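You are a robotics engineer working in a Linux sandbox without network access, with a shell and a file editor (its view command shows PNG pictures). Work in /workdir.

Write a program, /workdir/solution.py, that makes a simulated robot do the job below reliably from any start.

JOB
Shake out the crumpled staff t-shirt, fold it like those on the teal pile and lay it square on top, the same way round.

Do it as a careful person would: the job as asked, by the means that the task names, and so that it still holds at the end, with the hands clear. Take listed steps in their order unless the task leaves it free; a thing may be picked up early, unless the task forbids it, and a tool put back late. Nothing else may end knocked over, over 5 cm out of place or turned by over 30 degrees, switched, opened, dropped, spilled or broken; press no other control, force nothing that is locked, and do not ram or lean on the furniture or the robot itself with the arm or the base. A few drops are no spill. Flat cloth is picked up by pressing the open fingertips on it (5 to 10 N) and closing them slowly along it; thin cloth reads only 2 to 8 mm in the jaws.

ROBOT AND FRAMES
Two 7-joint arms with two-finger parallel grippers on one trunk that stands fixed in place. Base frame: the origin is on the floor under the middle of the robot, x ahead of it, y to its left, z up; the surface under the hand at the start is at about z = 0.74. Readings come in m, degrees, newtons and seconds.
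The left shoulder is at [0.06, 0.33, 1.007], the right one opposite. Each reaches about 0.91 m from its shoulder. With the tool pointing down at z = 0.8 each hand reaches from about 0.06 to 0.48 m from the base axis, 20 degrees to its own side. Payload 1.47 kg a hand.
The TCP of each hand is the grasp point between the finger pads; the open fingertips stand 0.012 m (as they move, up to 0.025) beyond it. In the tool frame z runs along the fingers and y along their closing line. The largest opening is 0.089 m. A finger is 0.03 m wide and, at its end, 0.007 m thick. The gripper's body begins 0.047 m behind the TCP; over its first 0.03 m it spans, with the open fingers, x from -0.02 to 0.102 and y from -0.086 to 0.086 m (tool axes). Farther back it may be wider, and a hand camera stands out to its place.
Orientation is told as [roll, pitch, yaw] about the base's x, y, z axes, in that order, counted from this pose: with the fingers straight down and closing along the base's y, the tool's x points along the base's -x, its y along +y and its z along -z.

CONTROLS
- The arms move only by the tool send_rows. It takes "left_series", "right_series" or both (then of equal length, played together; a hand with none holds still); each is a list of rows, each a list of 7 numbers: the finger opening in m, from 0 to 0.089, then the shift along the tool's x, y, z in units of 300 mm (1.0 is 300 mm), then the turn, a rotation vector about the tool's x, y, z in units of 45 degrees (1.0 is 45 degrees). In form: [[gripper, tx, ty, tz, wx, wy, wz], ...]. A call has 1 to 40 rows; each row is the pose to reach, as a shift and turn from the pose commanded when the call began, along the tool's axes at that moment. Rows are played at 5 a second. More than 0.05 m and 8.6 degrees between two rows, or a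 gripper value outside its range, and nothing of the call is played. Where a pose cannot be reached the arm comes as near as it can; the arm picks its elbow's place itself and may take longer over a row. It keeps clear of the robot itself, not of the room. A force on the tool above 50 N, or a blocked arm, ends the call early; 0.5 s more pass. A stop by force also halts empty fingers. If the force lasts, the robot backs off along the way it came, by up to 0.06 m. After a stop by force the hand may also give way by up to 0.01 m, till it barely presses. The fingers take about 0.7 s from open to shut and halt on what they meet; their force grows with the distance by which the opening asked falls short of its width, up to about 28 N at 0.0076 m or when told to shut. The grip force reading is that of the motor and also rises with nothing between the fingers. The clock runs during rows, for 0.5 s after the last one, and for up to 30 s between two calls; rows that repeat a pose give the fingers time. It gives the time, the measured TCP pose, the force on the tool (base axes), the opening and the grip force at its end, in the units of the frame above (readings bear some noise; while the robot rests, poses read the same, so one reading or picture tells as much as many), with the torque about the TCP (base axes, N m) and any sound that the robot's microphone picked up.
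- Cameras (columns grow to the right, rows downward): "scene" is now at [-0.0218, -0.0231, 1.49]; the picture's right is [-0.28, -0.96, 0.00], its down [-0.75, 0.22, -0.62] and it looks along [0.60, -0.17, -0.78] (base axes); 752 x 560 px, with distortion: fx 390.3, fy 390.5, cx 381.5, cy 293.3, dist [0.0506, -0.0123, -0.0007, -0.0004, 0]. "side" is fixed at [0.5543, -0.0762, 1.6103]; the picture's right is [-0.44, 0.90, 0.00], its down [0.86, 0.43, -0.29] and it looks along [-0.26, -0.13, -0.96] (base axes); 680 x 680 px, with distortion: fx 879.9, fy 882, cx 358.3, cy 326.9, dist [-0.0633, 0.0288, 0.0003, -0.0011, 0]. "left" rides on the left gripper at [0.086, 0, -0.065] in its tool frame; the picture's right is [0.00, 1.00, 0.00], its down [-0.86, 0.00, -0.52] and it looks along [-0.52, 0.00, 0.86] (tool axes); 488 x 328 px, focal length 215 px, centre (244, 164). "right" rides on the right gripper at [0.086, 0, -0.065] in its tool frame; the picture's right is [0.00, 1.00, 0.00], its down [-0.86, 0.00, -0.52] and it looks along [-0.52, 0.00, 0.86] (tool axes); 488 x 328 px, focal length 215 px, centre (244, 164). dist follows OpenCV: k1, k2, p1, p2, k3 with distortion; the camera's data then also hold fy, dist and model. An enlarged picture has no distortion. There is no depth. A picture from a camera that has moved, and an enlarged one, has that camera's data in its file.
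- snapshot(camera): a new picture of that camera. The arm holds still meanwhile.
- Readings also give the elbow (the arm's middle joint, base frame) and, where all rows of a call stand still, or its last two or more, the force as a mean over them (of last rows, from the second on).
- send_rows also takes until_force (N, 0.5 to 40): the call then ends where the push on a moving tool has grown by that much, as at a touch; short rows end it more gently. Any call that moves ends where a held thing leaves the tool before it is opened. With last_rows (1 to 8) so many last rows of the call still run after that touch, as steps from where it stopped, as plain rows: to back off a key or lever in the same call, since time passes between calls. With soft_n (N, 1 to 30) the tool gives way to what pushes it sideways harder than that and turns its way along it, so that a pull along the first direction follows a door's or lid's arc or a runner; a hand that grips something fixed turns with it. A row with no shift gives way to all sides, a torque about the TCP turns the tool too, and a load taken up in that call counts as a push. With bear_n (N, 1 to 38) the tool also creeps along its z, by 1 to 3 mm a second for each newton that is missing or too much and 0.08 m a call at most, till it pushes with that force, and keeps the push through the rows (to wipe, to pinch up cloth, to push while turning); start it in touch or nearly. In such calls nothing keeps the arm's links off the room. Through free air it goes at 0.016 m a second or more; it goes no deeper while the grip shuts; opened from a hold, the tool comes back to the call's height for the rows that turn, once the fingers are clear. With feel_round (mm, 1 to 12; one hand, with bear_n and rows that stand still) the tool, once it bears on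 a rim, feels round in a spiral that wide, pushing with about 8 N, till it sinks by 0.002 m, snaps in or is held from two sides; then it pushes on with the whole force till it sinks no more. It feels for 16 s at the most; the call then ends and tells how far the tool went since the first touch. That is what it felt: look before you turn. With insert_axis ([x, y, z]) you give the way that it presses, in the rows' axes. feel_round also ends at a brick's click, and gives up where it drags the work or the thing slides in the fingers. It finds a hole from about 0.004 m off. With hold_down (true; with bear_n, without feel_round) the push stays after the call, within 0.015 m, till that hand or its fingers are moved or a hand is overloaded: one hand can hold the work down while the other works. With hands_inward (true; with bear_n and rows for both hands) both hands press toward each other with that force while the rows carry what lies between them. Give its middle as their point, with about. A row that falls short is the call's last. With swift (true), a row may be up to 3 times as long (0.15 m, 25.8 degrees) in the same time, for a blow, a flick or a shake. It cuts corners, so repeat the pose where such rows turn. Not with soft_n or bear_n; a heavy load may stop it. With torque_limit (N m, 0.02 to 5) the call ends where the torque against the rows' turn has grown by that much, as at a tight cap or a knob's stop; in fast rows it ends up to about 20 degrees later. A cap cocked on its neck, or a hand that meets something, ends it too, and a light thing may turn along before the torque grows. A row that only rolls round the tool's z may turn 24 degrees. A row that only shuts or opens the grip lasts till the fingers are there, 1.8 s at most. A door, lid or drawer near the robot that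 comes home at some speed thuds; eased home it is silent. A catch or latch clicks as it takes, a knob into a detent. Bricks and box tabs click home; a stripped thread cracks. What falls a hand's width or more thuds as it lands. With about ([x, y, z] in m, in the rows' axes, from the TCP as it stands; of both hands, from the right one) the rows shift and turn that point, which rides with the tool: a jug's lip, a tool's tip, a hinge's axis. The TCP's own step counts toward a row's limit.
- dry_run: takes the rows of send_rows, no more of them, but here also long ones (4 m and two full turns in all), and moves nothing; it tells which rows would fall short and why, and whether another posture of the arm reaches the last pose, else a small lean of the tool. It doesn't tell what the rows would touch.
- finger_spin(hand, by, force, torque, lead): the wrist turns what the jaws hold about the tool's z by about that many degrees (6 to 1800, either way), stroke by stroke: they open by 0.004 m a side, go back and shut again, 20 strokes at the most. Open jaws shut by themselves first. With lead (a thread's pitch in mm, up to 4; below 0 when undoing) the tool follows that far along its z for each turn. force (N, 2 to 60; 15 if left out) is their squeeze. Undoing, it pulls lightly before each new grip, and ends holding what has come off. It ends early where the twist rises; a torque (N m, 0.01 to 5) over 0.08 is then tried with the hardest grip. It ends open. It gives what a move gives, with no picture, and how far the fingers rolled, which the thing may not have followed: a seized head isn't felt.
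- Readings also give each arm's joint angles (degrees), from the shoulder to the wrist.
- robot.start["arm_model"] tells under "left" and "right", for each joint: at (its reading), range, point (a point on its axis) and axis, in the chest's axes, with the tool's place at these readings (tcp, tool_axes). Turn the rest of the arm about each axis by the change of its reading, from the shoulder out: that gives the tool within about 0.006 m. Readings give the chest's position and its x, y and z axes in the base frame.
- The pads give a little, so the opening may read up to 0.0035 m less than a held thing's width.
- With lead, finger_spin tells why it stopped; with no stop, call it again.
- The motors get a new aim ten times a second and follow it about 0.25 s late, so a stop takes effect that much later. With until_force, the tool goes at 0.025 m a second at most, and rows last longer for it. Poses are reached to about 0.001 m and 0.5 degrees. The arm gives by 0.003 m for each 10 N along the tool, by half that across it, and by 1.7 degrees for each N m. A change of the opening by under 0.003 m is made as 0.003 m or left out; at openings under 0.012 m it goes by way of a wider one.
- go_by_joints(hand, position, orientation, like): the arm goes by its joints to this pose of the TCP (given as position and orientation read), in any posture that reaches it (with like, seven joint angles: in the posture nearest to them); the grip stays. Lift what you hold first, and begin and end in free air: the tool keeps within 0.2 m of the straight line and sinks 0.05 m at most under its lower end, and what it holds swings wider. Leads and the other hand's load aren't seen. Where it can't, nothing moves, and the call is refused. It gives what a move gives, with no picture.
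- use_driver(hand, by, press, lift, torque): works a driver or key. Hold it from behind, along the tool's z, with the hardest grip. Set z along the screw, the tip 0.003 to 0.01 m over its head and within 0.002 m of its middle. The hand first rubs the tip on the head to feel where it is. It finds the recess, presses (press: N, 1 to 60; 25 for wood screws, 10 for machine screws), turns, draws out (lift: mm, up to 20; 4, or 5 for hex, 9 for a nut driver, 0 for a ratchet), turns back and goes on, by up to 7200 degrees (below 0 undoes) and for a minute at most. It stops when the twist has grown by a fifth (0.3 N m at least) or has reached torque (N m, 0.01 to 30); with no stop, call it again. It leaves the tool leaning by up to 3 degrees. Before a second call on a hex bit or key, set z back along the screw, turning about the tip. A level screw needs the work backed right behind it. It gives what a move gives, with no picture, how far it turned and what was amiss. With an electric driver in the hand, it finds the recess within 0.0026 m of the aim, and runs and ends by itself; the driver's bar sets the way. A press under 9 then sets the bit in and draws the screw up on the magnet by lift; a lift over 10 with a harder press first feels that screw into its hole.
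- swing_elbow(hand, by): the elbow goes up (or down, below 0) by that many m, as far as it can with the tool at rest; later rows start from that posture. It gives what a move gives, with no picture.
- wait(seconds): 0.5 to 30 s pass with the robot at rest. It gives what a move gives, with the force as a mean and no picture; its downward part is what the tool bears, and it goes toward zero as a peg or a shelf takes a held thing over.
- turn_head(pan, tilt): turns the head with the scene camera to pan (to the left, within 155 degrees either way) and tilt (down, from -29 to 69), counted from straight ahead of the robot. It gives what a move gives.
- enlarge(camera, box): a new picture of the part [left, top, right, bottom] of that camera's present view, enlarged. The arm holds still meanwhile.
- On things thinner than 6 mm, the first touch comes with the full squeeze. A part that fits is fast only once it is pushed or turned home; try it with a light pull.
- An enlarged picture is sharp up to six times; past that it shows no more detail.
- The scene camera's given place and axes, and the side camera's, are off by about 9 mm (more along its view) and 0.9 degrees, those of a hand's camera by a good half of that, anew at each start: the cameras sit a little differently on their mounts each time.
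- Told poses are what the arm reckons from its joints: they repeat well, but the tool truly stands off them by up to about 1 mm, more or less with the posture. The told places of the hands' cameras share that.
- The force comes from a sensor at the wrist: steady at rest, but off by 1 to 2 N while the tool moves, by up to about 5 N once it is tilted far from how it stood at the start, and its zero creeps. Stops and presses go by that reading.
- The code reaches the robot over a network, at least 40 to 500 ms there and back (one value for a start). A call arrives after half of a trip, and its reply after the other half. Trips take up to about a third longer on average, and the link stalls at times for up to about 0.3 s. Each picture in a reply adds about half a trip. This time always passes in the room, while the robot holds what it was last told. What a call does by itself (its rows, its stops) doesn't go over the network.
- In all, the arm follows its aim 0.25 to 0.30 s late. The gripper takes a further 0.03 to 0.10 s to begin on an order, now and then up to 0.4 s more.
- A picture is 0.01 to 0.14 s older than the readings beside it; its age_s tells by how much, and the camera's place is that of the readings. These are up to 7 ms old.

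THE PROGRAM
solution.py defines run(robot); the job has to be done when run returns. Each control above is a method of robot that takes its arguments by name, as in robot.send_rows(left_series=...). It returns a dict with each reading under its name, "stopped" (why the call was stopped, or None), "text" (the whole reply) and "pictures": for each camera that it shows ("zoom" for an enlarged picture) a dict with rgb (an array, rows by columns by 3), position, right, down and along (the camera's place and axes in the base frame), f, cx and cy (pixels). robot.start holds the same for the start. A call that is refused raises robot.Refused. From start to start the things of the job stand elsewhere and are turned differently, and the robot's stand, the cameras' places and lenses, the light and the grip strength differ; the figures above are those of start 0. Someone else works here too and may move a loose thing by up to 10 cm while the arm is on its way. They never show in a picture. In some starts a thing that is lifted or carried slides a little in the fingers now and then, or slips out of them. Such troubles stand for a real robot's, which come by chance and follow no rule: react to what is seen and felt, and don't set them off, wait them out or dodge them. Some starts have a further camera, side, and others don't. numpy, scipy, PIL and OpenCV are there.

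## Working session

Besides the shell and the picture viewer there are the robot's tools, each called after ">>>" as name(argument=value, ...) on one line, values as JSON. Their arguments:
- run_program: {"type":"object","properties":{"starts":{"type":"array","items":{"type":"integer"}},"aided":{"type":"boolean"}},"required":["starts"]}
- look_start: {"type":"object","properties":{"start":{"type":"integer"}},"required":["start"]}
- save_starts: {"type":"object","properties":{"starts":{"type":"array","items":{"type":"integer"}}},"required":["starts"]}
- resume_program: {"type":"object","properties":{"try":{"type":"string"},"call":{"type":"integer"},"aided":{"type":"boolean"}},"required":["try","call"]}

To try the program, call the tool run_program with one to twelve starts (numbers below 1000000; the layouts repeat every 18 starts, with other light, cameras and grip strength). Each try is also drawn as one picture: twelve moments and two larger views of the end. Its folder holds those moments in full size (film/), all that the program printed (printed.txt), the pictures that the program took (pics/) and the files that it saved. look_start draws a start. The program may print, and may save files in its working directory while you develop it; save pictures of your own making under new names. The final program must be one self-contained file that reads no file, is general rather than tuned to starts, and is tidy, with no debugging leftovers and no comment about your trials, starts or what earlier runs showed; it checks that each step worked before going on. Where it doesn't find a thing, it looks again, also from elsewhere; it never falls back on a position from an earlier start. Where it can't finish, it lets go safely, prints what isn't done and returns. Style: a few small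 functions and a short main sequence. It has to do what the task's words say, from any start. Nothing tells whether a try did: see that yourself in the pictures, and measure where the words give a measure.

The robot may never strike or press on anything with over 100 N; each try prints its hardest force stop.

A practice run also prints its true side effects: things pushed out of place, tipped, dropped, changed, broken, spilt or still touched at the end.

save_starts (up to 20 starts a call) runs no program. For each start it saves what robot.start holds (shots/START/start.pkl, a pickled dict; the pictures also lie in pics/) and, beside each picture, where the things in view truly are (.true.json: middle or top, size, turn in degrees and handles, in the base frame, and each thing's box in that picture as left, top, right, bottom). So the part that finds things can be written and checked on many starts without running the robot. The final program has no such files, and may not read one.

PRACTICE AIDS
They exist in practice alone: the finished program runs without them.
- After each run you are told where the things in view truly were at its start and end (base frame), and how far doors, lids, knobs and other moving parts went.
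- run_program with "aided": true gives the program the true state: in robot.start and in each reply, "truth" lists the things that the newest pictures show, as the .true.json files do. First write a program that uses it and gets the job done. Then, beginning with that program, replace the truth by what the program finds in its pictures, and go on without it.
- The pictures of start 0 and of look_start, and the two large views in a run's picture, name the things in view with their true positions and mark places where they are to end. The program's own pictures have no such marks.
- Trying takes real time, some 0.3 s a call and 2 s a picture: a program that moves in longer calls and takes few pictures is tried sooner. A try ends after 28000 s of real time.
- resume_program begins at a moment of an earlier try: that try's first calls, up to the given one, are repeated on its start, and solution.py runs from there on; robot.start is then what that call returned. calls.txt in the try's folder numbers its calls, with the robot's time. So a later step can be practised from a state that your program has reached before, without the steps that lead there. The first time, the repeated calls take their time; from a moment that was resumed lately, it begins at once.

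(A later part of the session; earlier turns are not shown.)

View /workdir/dev/m.png

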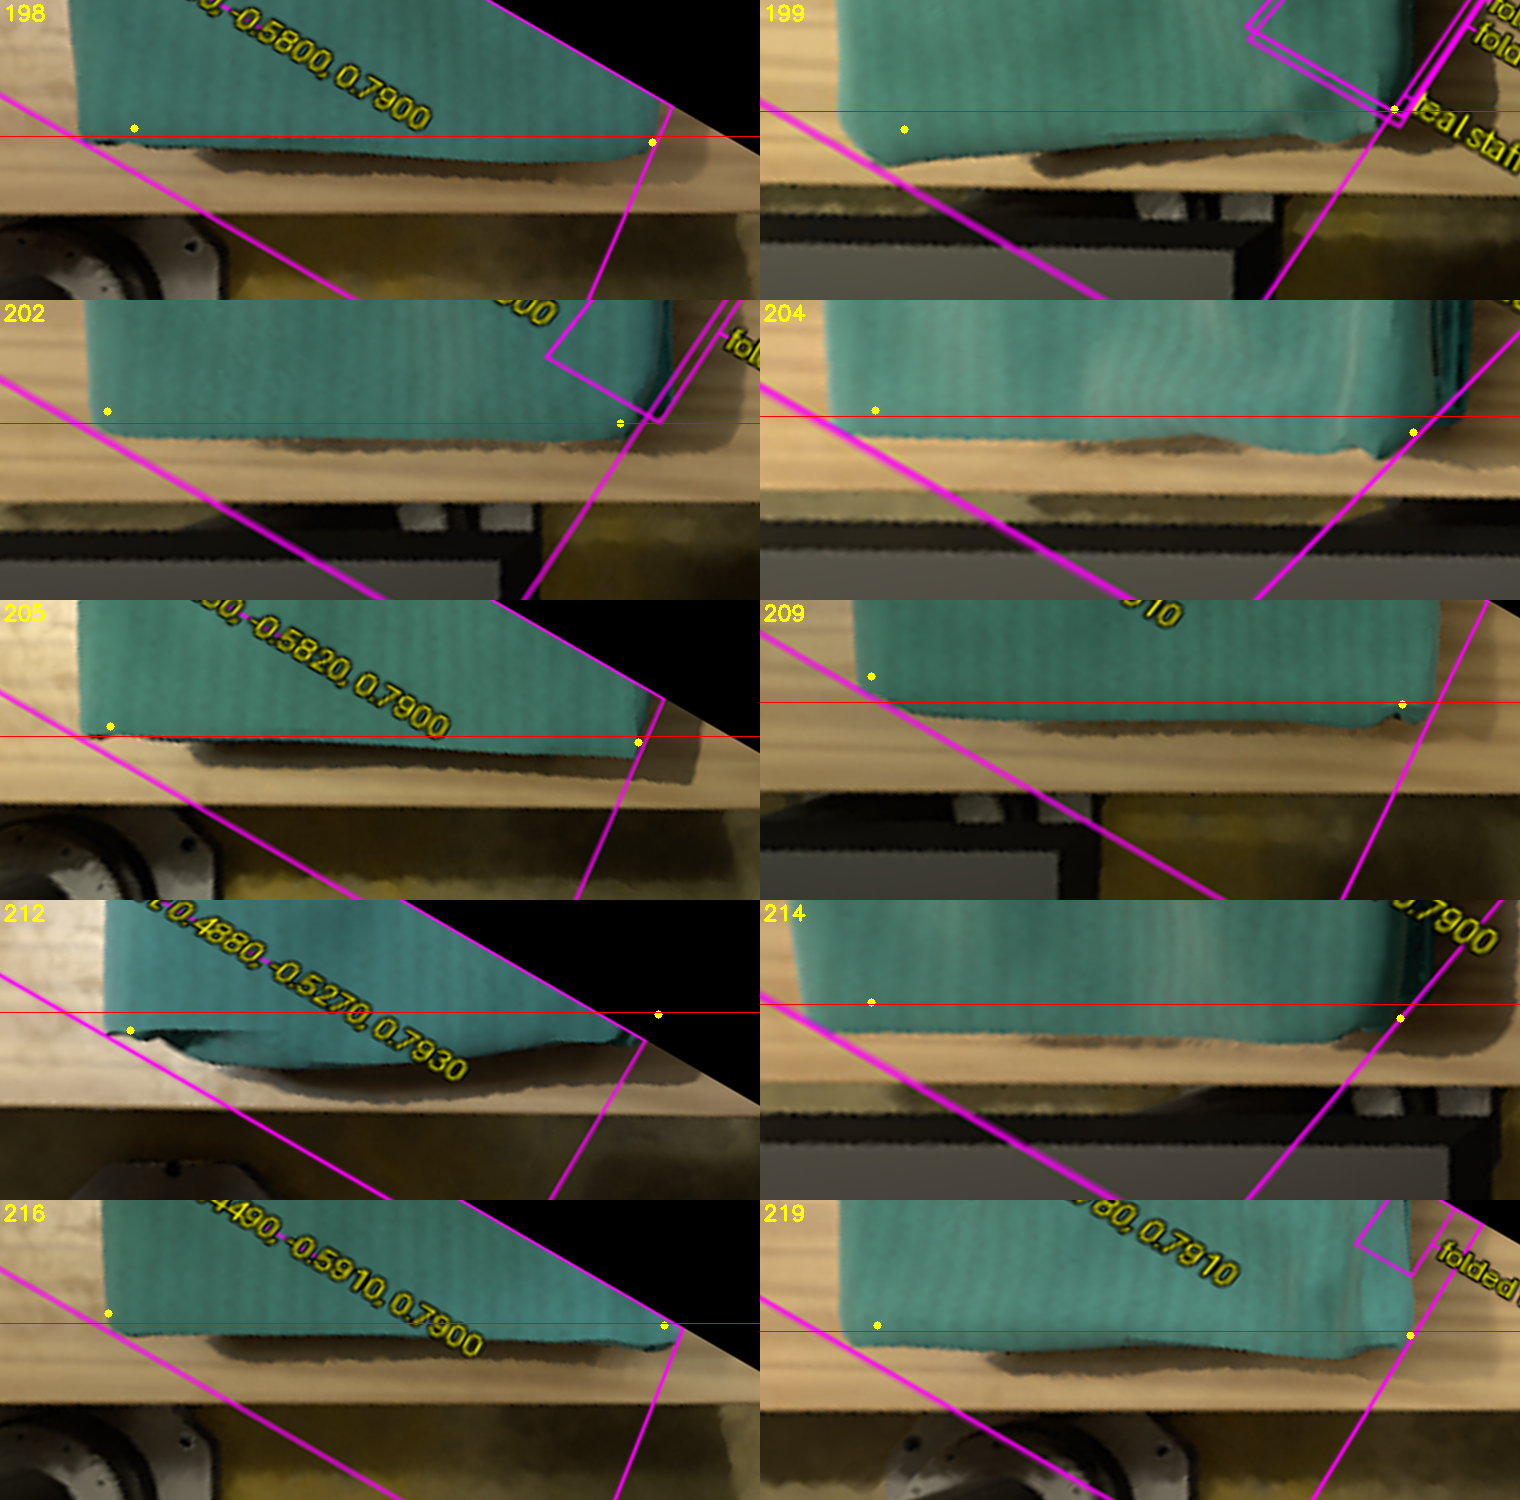

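```bash
cd /workdir
for s in 253 254 257 258 259 261 262 264 265 268; do echo $s $(wc -l < runs/033_start$s/calls.txt) $(tail -1 runs/033_start$s/calls.txt) $(cat runs/033_start$s/printed.txt); done
python3 - <<'E'
import cv2,glob,numpy as np
rows=[]
for s in (259,261,265):
    P=sorted(glob.glob(f'/workdir/runs/033_start{s}/pics/*scene.png'))[2:]
    ims=[]
    for p in P:
        im=cv2.resize(cv2.imread(p)[120:460,100:660],(320,194),interpolation=cv2.INTER_AREA); cv2.putText(im,f'{s} {p[-13:-10]}',(3,16),0,0.55,(0,255,255),1); ims.append(im)
    while len(ims)%6: ims.append(np.zeros_like(ims[0]))
    rows+=[np.hstack(ims[i:i+6]) for i in range(0,len(ims),6)]
cv2.imwrite('/workdir/dev/m2.png',np.vstack(rows))
E
cat runs/033_start259/calls.txt | awk '{printf "%s:%s:%s ", $1,$2,substr($4,1,4)} END{print ""}'; cat runs/033_start253/calls.txt | awk '{printf "%s:%s:%s ", $1,$2,substr($4,1,4)} END{print ""}'
```

```text
253 85 85 226.3 s snapshot The shirt lies folded on the pile.
254 83 83 218.4 s snapshot The shirt lies folded on the pile.
257 86 86 232.6 s snapshot The shirt lies folded on the pile.
258 85 85 250.5 s snapshot The shirt lies folded on the pile.
259 124 124 342.7 s snapshot The shirt lies folded on the pile.
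261 99 99 275.3 s snapshot The shirt lies folded on the pile.
262 86 86 210.0 s snapshot The shirt lies folded on the pile.
264 83 83 241.9 s snapshot The shirt lies folded on the pile.
265 97 97 269.6 s snapshot The shirt lies folded on the pile.
268 86 86 225.5 s snapshot The shirt lies folded on the pile.
1:3.1:go_b 2:7.4:go_b 3:8.7:turn 4:8.8:snap 5:11.1:send 6:11.2:enla 7:11.4:enla 8:14.3:send 9:14.4:enla 10:14.6:enla 11:19.2:send 12:19.3:snap 13:19.7:snap 14:24.1:send 15:27.7:go_b 16:28.9:send 17:36.4:send 18:41.6:send 19:44.5:send 20:50.0:send 21:50.1:snap 22:55.2:send 23:57.5:go_b 24:58.8:send 25:66.2:send 26:70.5:send 27:74.0:send 28:76.5:send 29:78.8:send 30:83.3:send 31:84.5:send 32:89.2:send 33:91.2:go_b 34:92.9:go_b 35:93.0:snap 36:93.8:snap 37:98.2:send 38:101.7:go_b 39:102.9:send 40:106.2:send 41:111.5:send 42:114.3:send 43:119.8:send 44:119.9:snap 45:123.3:send 46:125.7:go_b 47:127.0:send 48:130.5:send 49:135.2:send 50:138.3:send 51:141.6:send 52:143.8:send 53:149.1:send 54:150.4:send 55:155.5:send 56:158.2:go_b 57:159.9:go_b 58:160.0:snap 59:160.9:snap 60:165.2:send 61:167.4:go_b 62:170.1:go_b 63:172.2:send 64:179.8:send 65:184.4:send 66:187.3:send 67:189.8:send 68:192.1:send 69:196.6:send 70:198.0:send 71:203.3:send 72:205.7:go_b 73:207.9:go_b 74:208.0:snap 75:208.9:snap 76:213.7:send 77:215.4:go_b 78:217.2:go_b 79:220.1:send 80:227.8:send 81:231.1:send 82:233.0:send 83:236.3:send 84:239.8:send 85:241.1:send 86:245.9:send 87:247.8:go_b 88:250.5:go_b 89:250.6:snap 90:253.2:send 91:254.4:send 92:258.0:send 93:262.3:send 94:263.9:send 95:267.6:send 96:269.9:go_b 97:270.0:snap 98:270.2:snap 99:275.6:send 100:278.1:go_b 101:280.7:go_b 102:282.2:send 103:286.1:send 104:287.4:send 105:290.8:send 106:293.2:send 107:296.4:send 108:304.8:send 109:305.9:send 110:308.9:send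 111:313.2:send 112:315.4:go_b 113:316.9:go_b 114:317.0:snap 115:317.2:enla 116:318.5:send 117:323.2:send 118:325.9:go_b 119:327.8:send 120:331.5:send 121:335.8:send 122:337.5:send 123:342.6:send 124:342.7:snap 
1:3.4:go_b 2:6.5:go_b 3:7.8:turn 4:8.0:snap 5:10.3:send 6:10.4:enla 7:10.7:enla 8:13.5:send 9:13.7:enla 10:13.9:enla 11:18.7:send 12:18.8:snap 13:19.3:snap 14:23.3:send 15:25.3:go_b 16:26.7:send 17:34.4:send 18:39.7:send 19:41.8:send 20:47.7:send 21:47.9:snap 22:52.3:send 23:53.9:go_b 24:55.2:send 25:62.9:send 26:68.0:send 27:71.9:send 28:74.5:send 29:76.7:send 30:81.2:send 31:83.5:send 32:88.2:send 33:90.1:go_b 34:90.2:snap 35:91.1:snap 36:96.6:send 37:100.4:go_b 38:104.1:send 39:111.7:send 40:114.9:send 41:116.8:send 42:120.1:send 43:123.7:send 44:125.0:send 45:129.8:send 46:131.3:go_b 47:134.0:go_b 48:134.2:snap 49:136.7:send 50:138.1:go_b 51:139.2:send 52:142.8:send 53:145.9:send 54:147.6:send 55:150.3:send 56:152.1:go_b 57:152.2:snap 58:152.5:snap 59:158.1:send 60:159.7:go_b 61:164.6:go_b 62:166.8:send 63:170.9:send 64:172.3:send 65:175.7:send 66:178.0:send 67:182.5:send 68:190.8:send 69:191.9:send 70:195.0:send 71:199.3:send 72:201.0:go_b 73:202.4:go_b 74:202.6:snap 75:202.8:enla 76:204.2:send 77:208.3:send 78:210.3:go_b 79:211.3:send 80:215.1:send 81:218.1:send 82:219.8:send 83:224.7:send 84:226.1:go_b 85:226.3:snap 
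```

View /workdir/dev/m2.png

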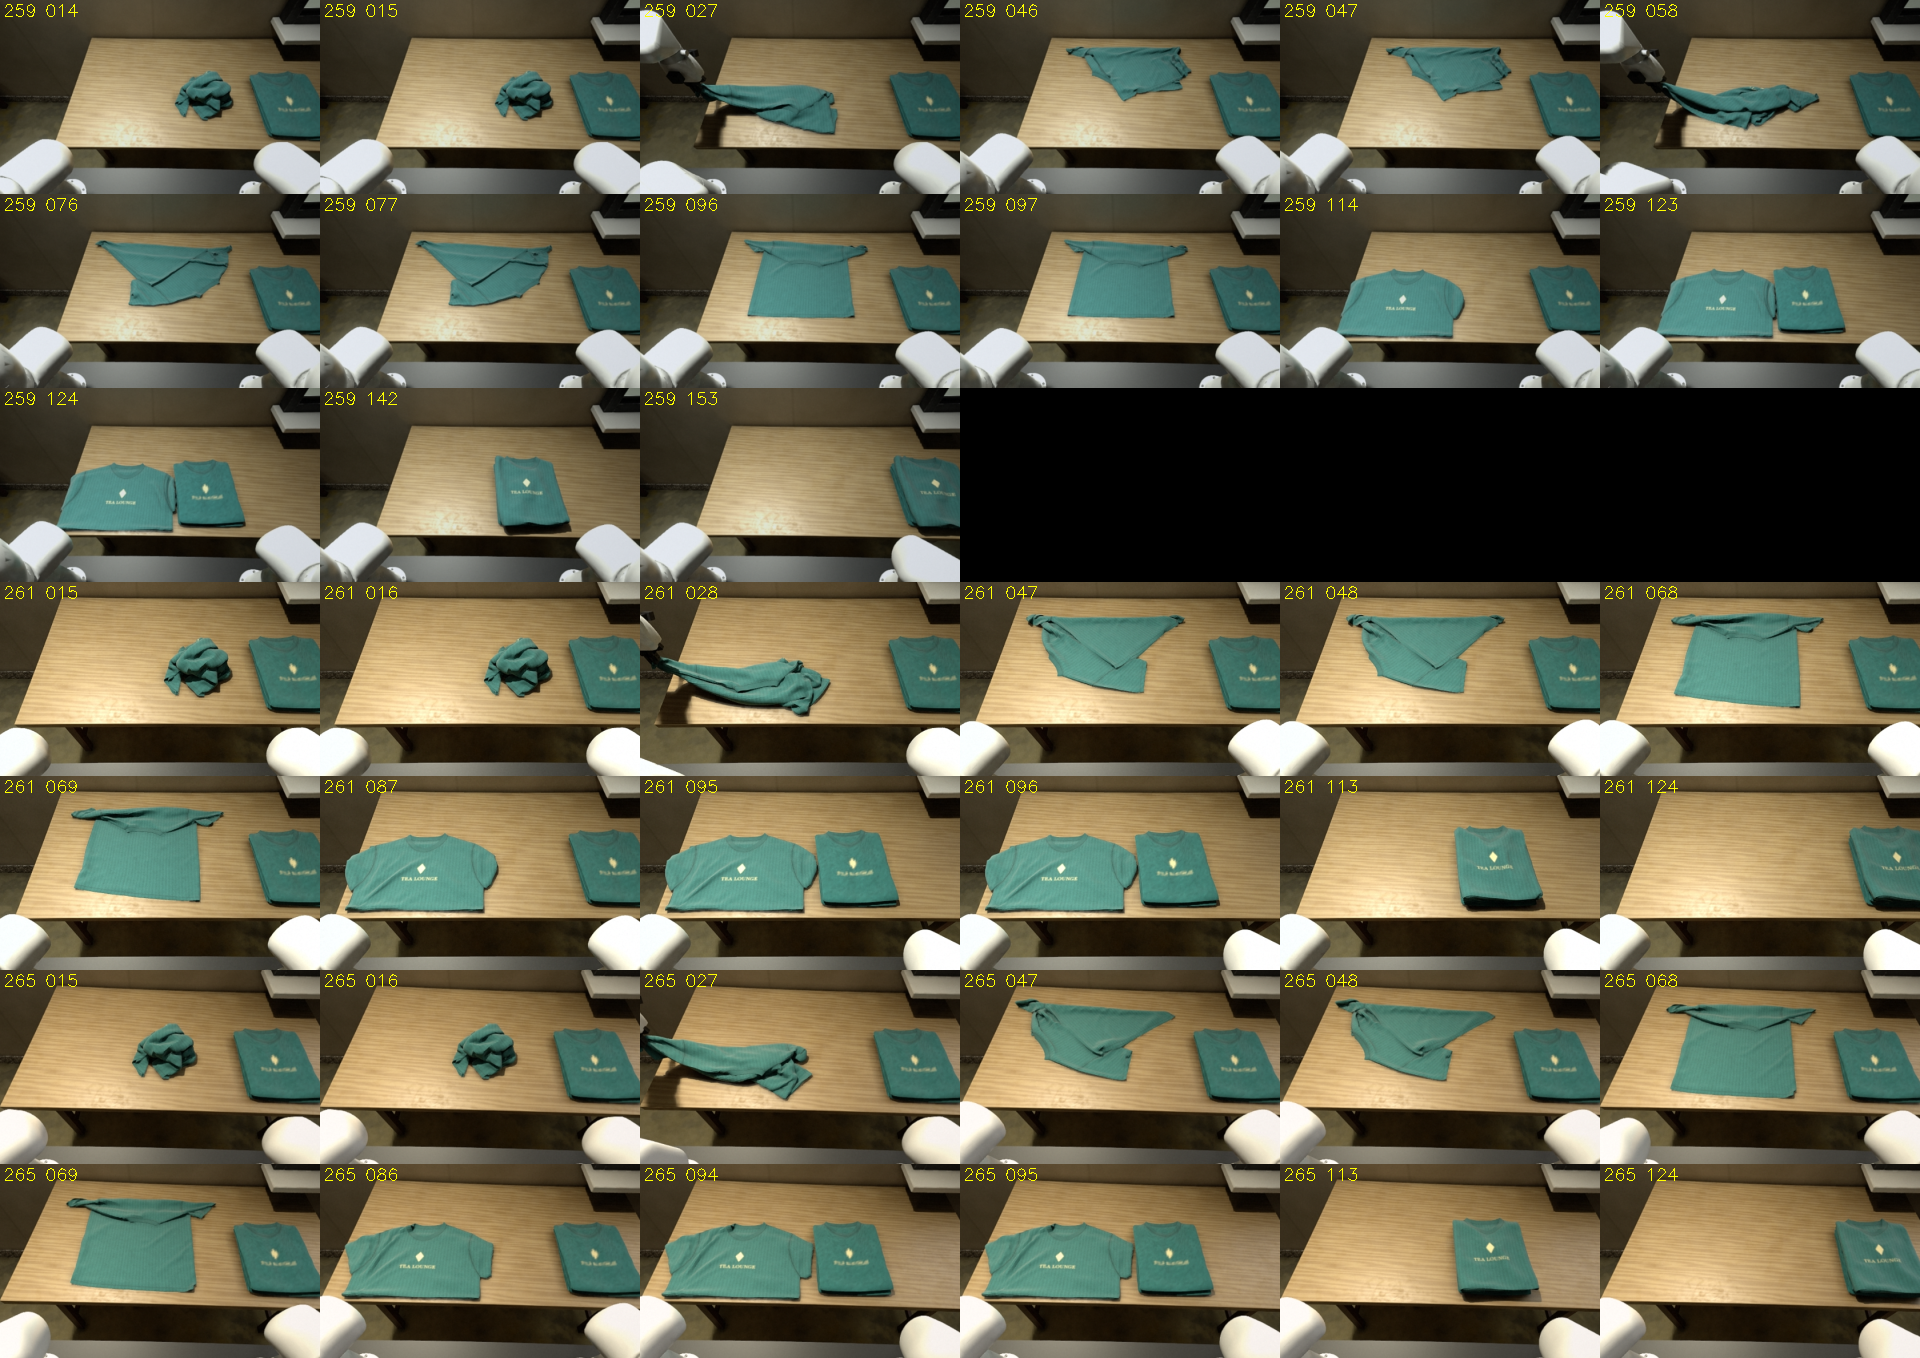

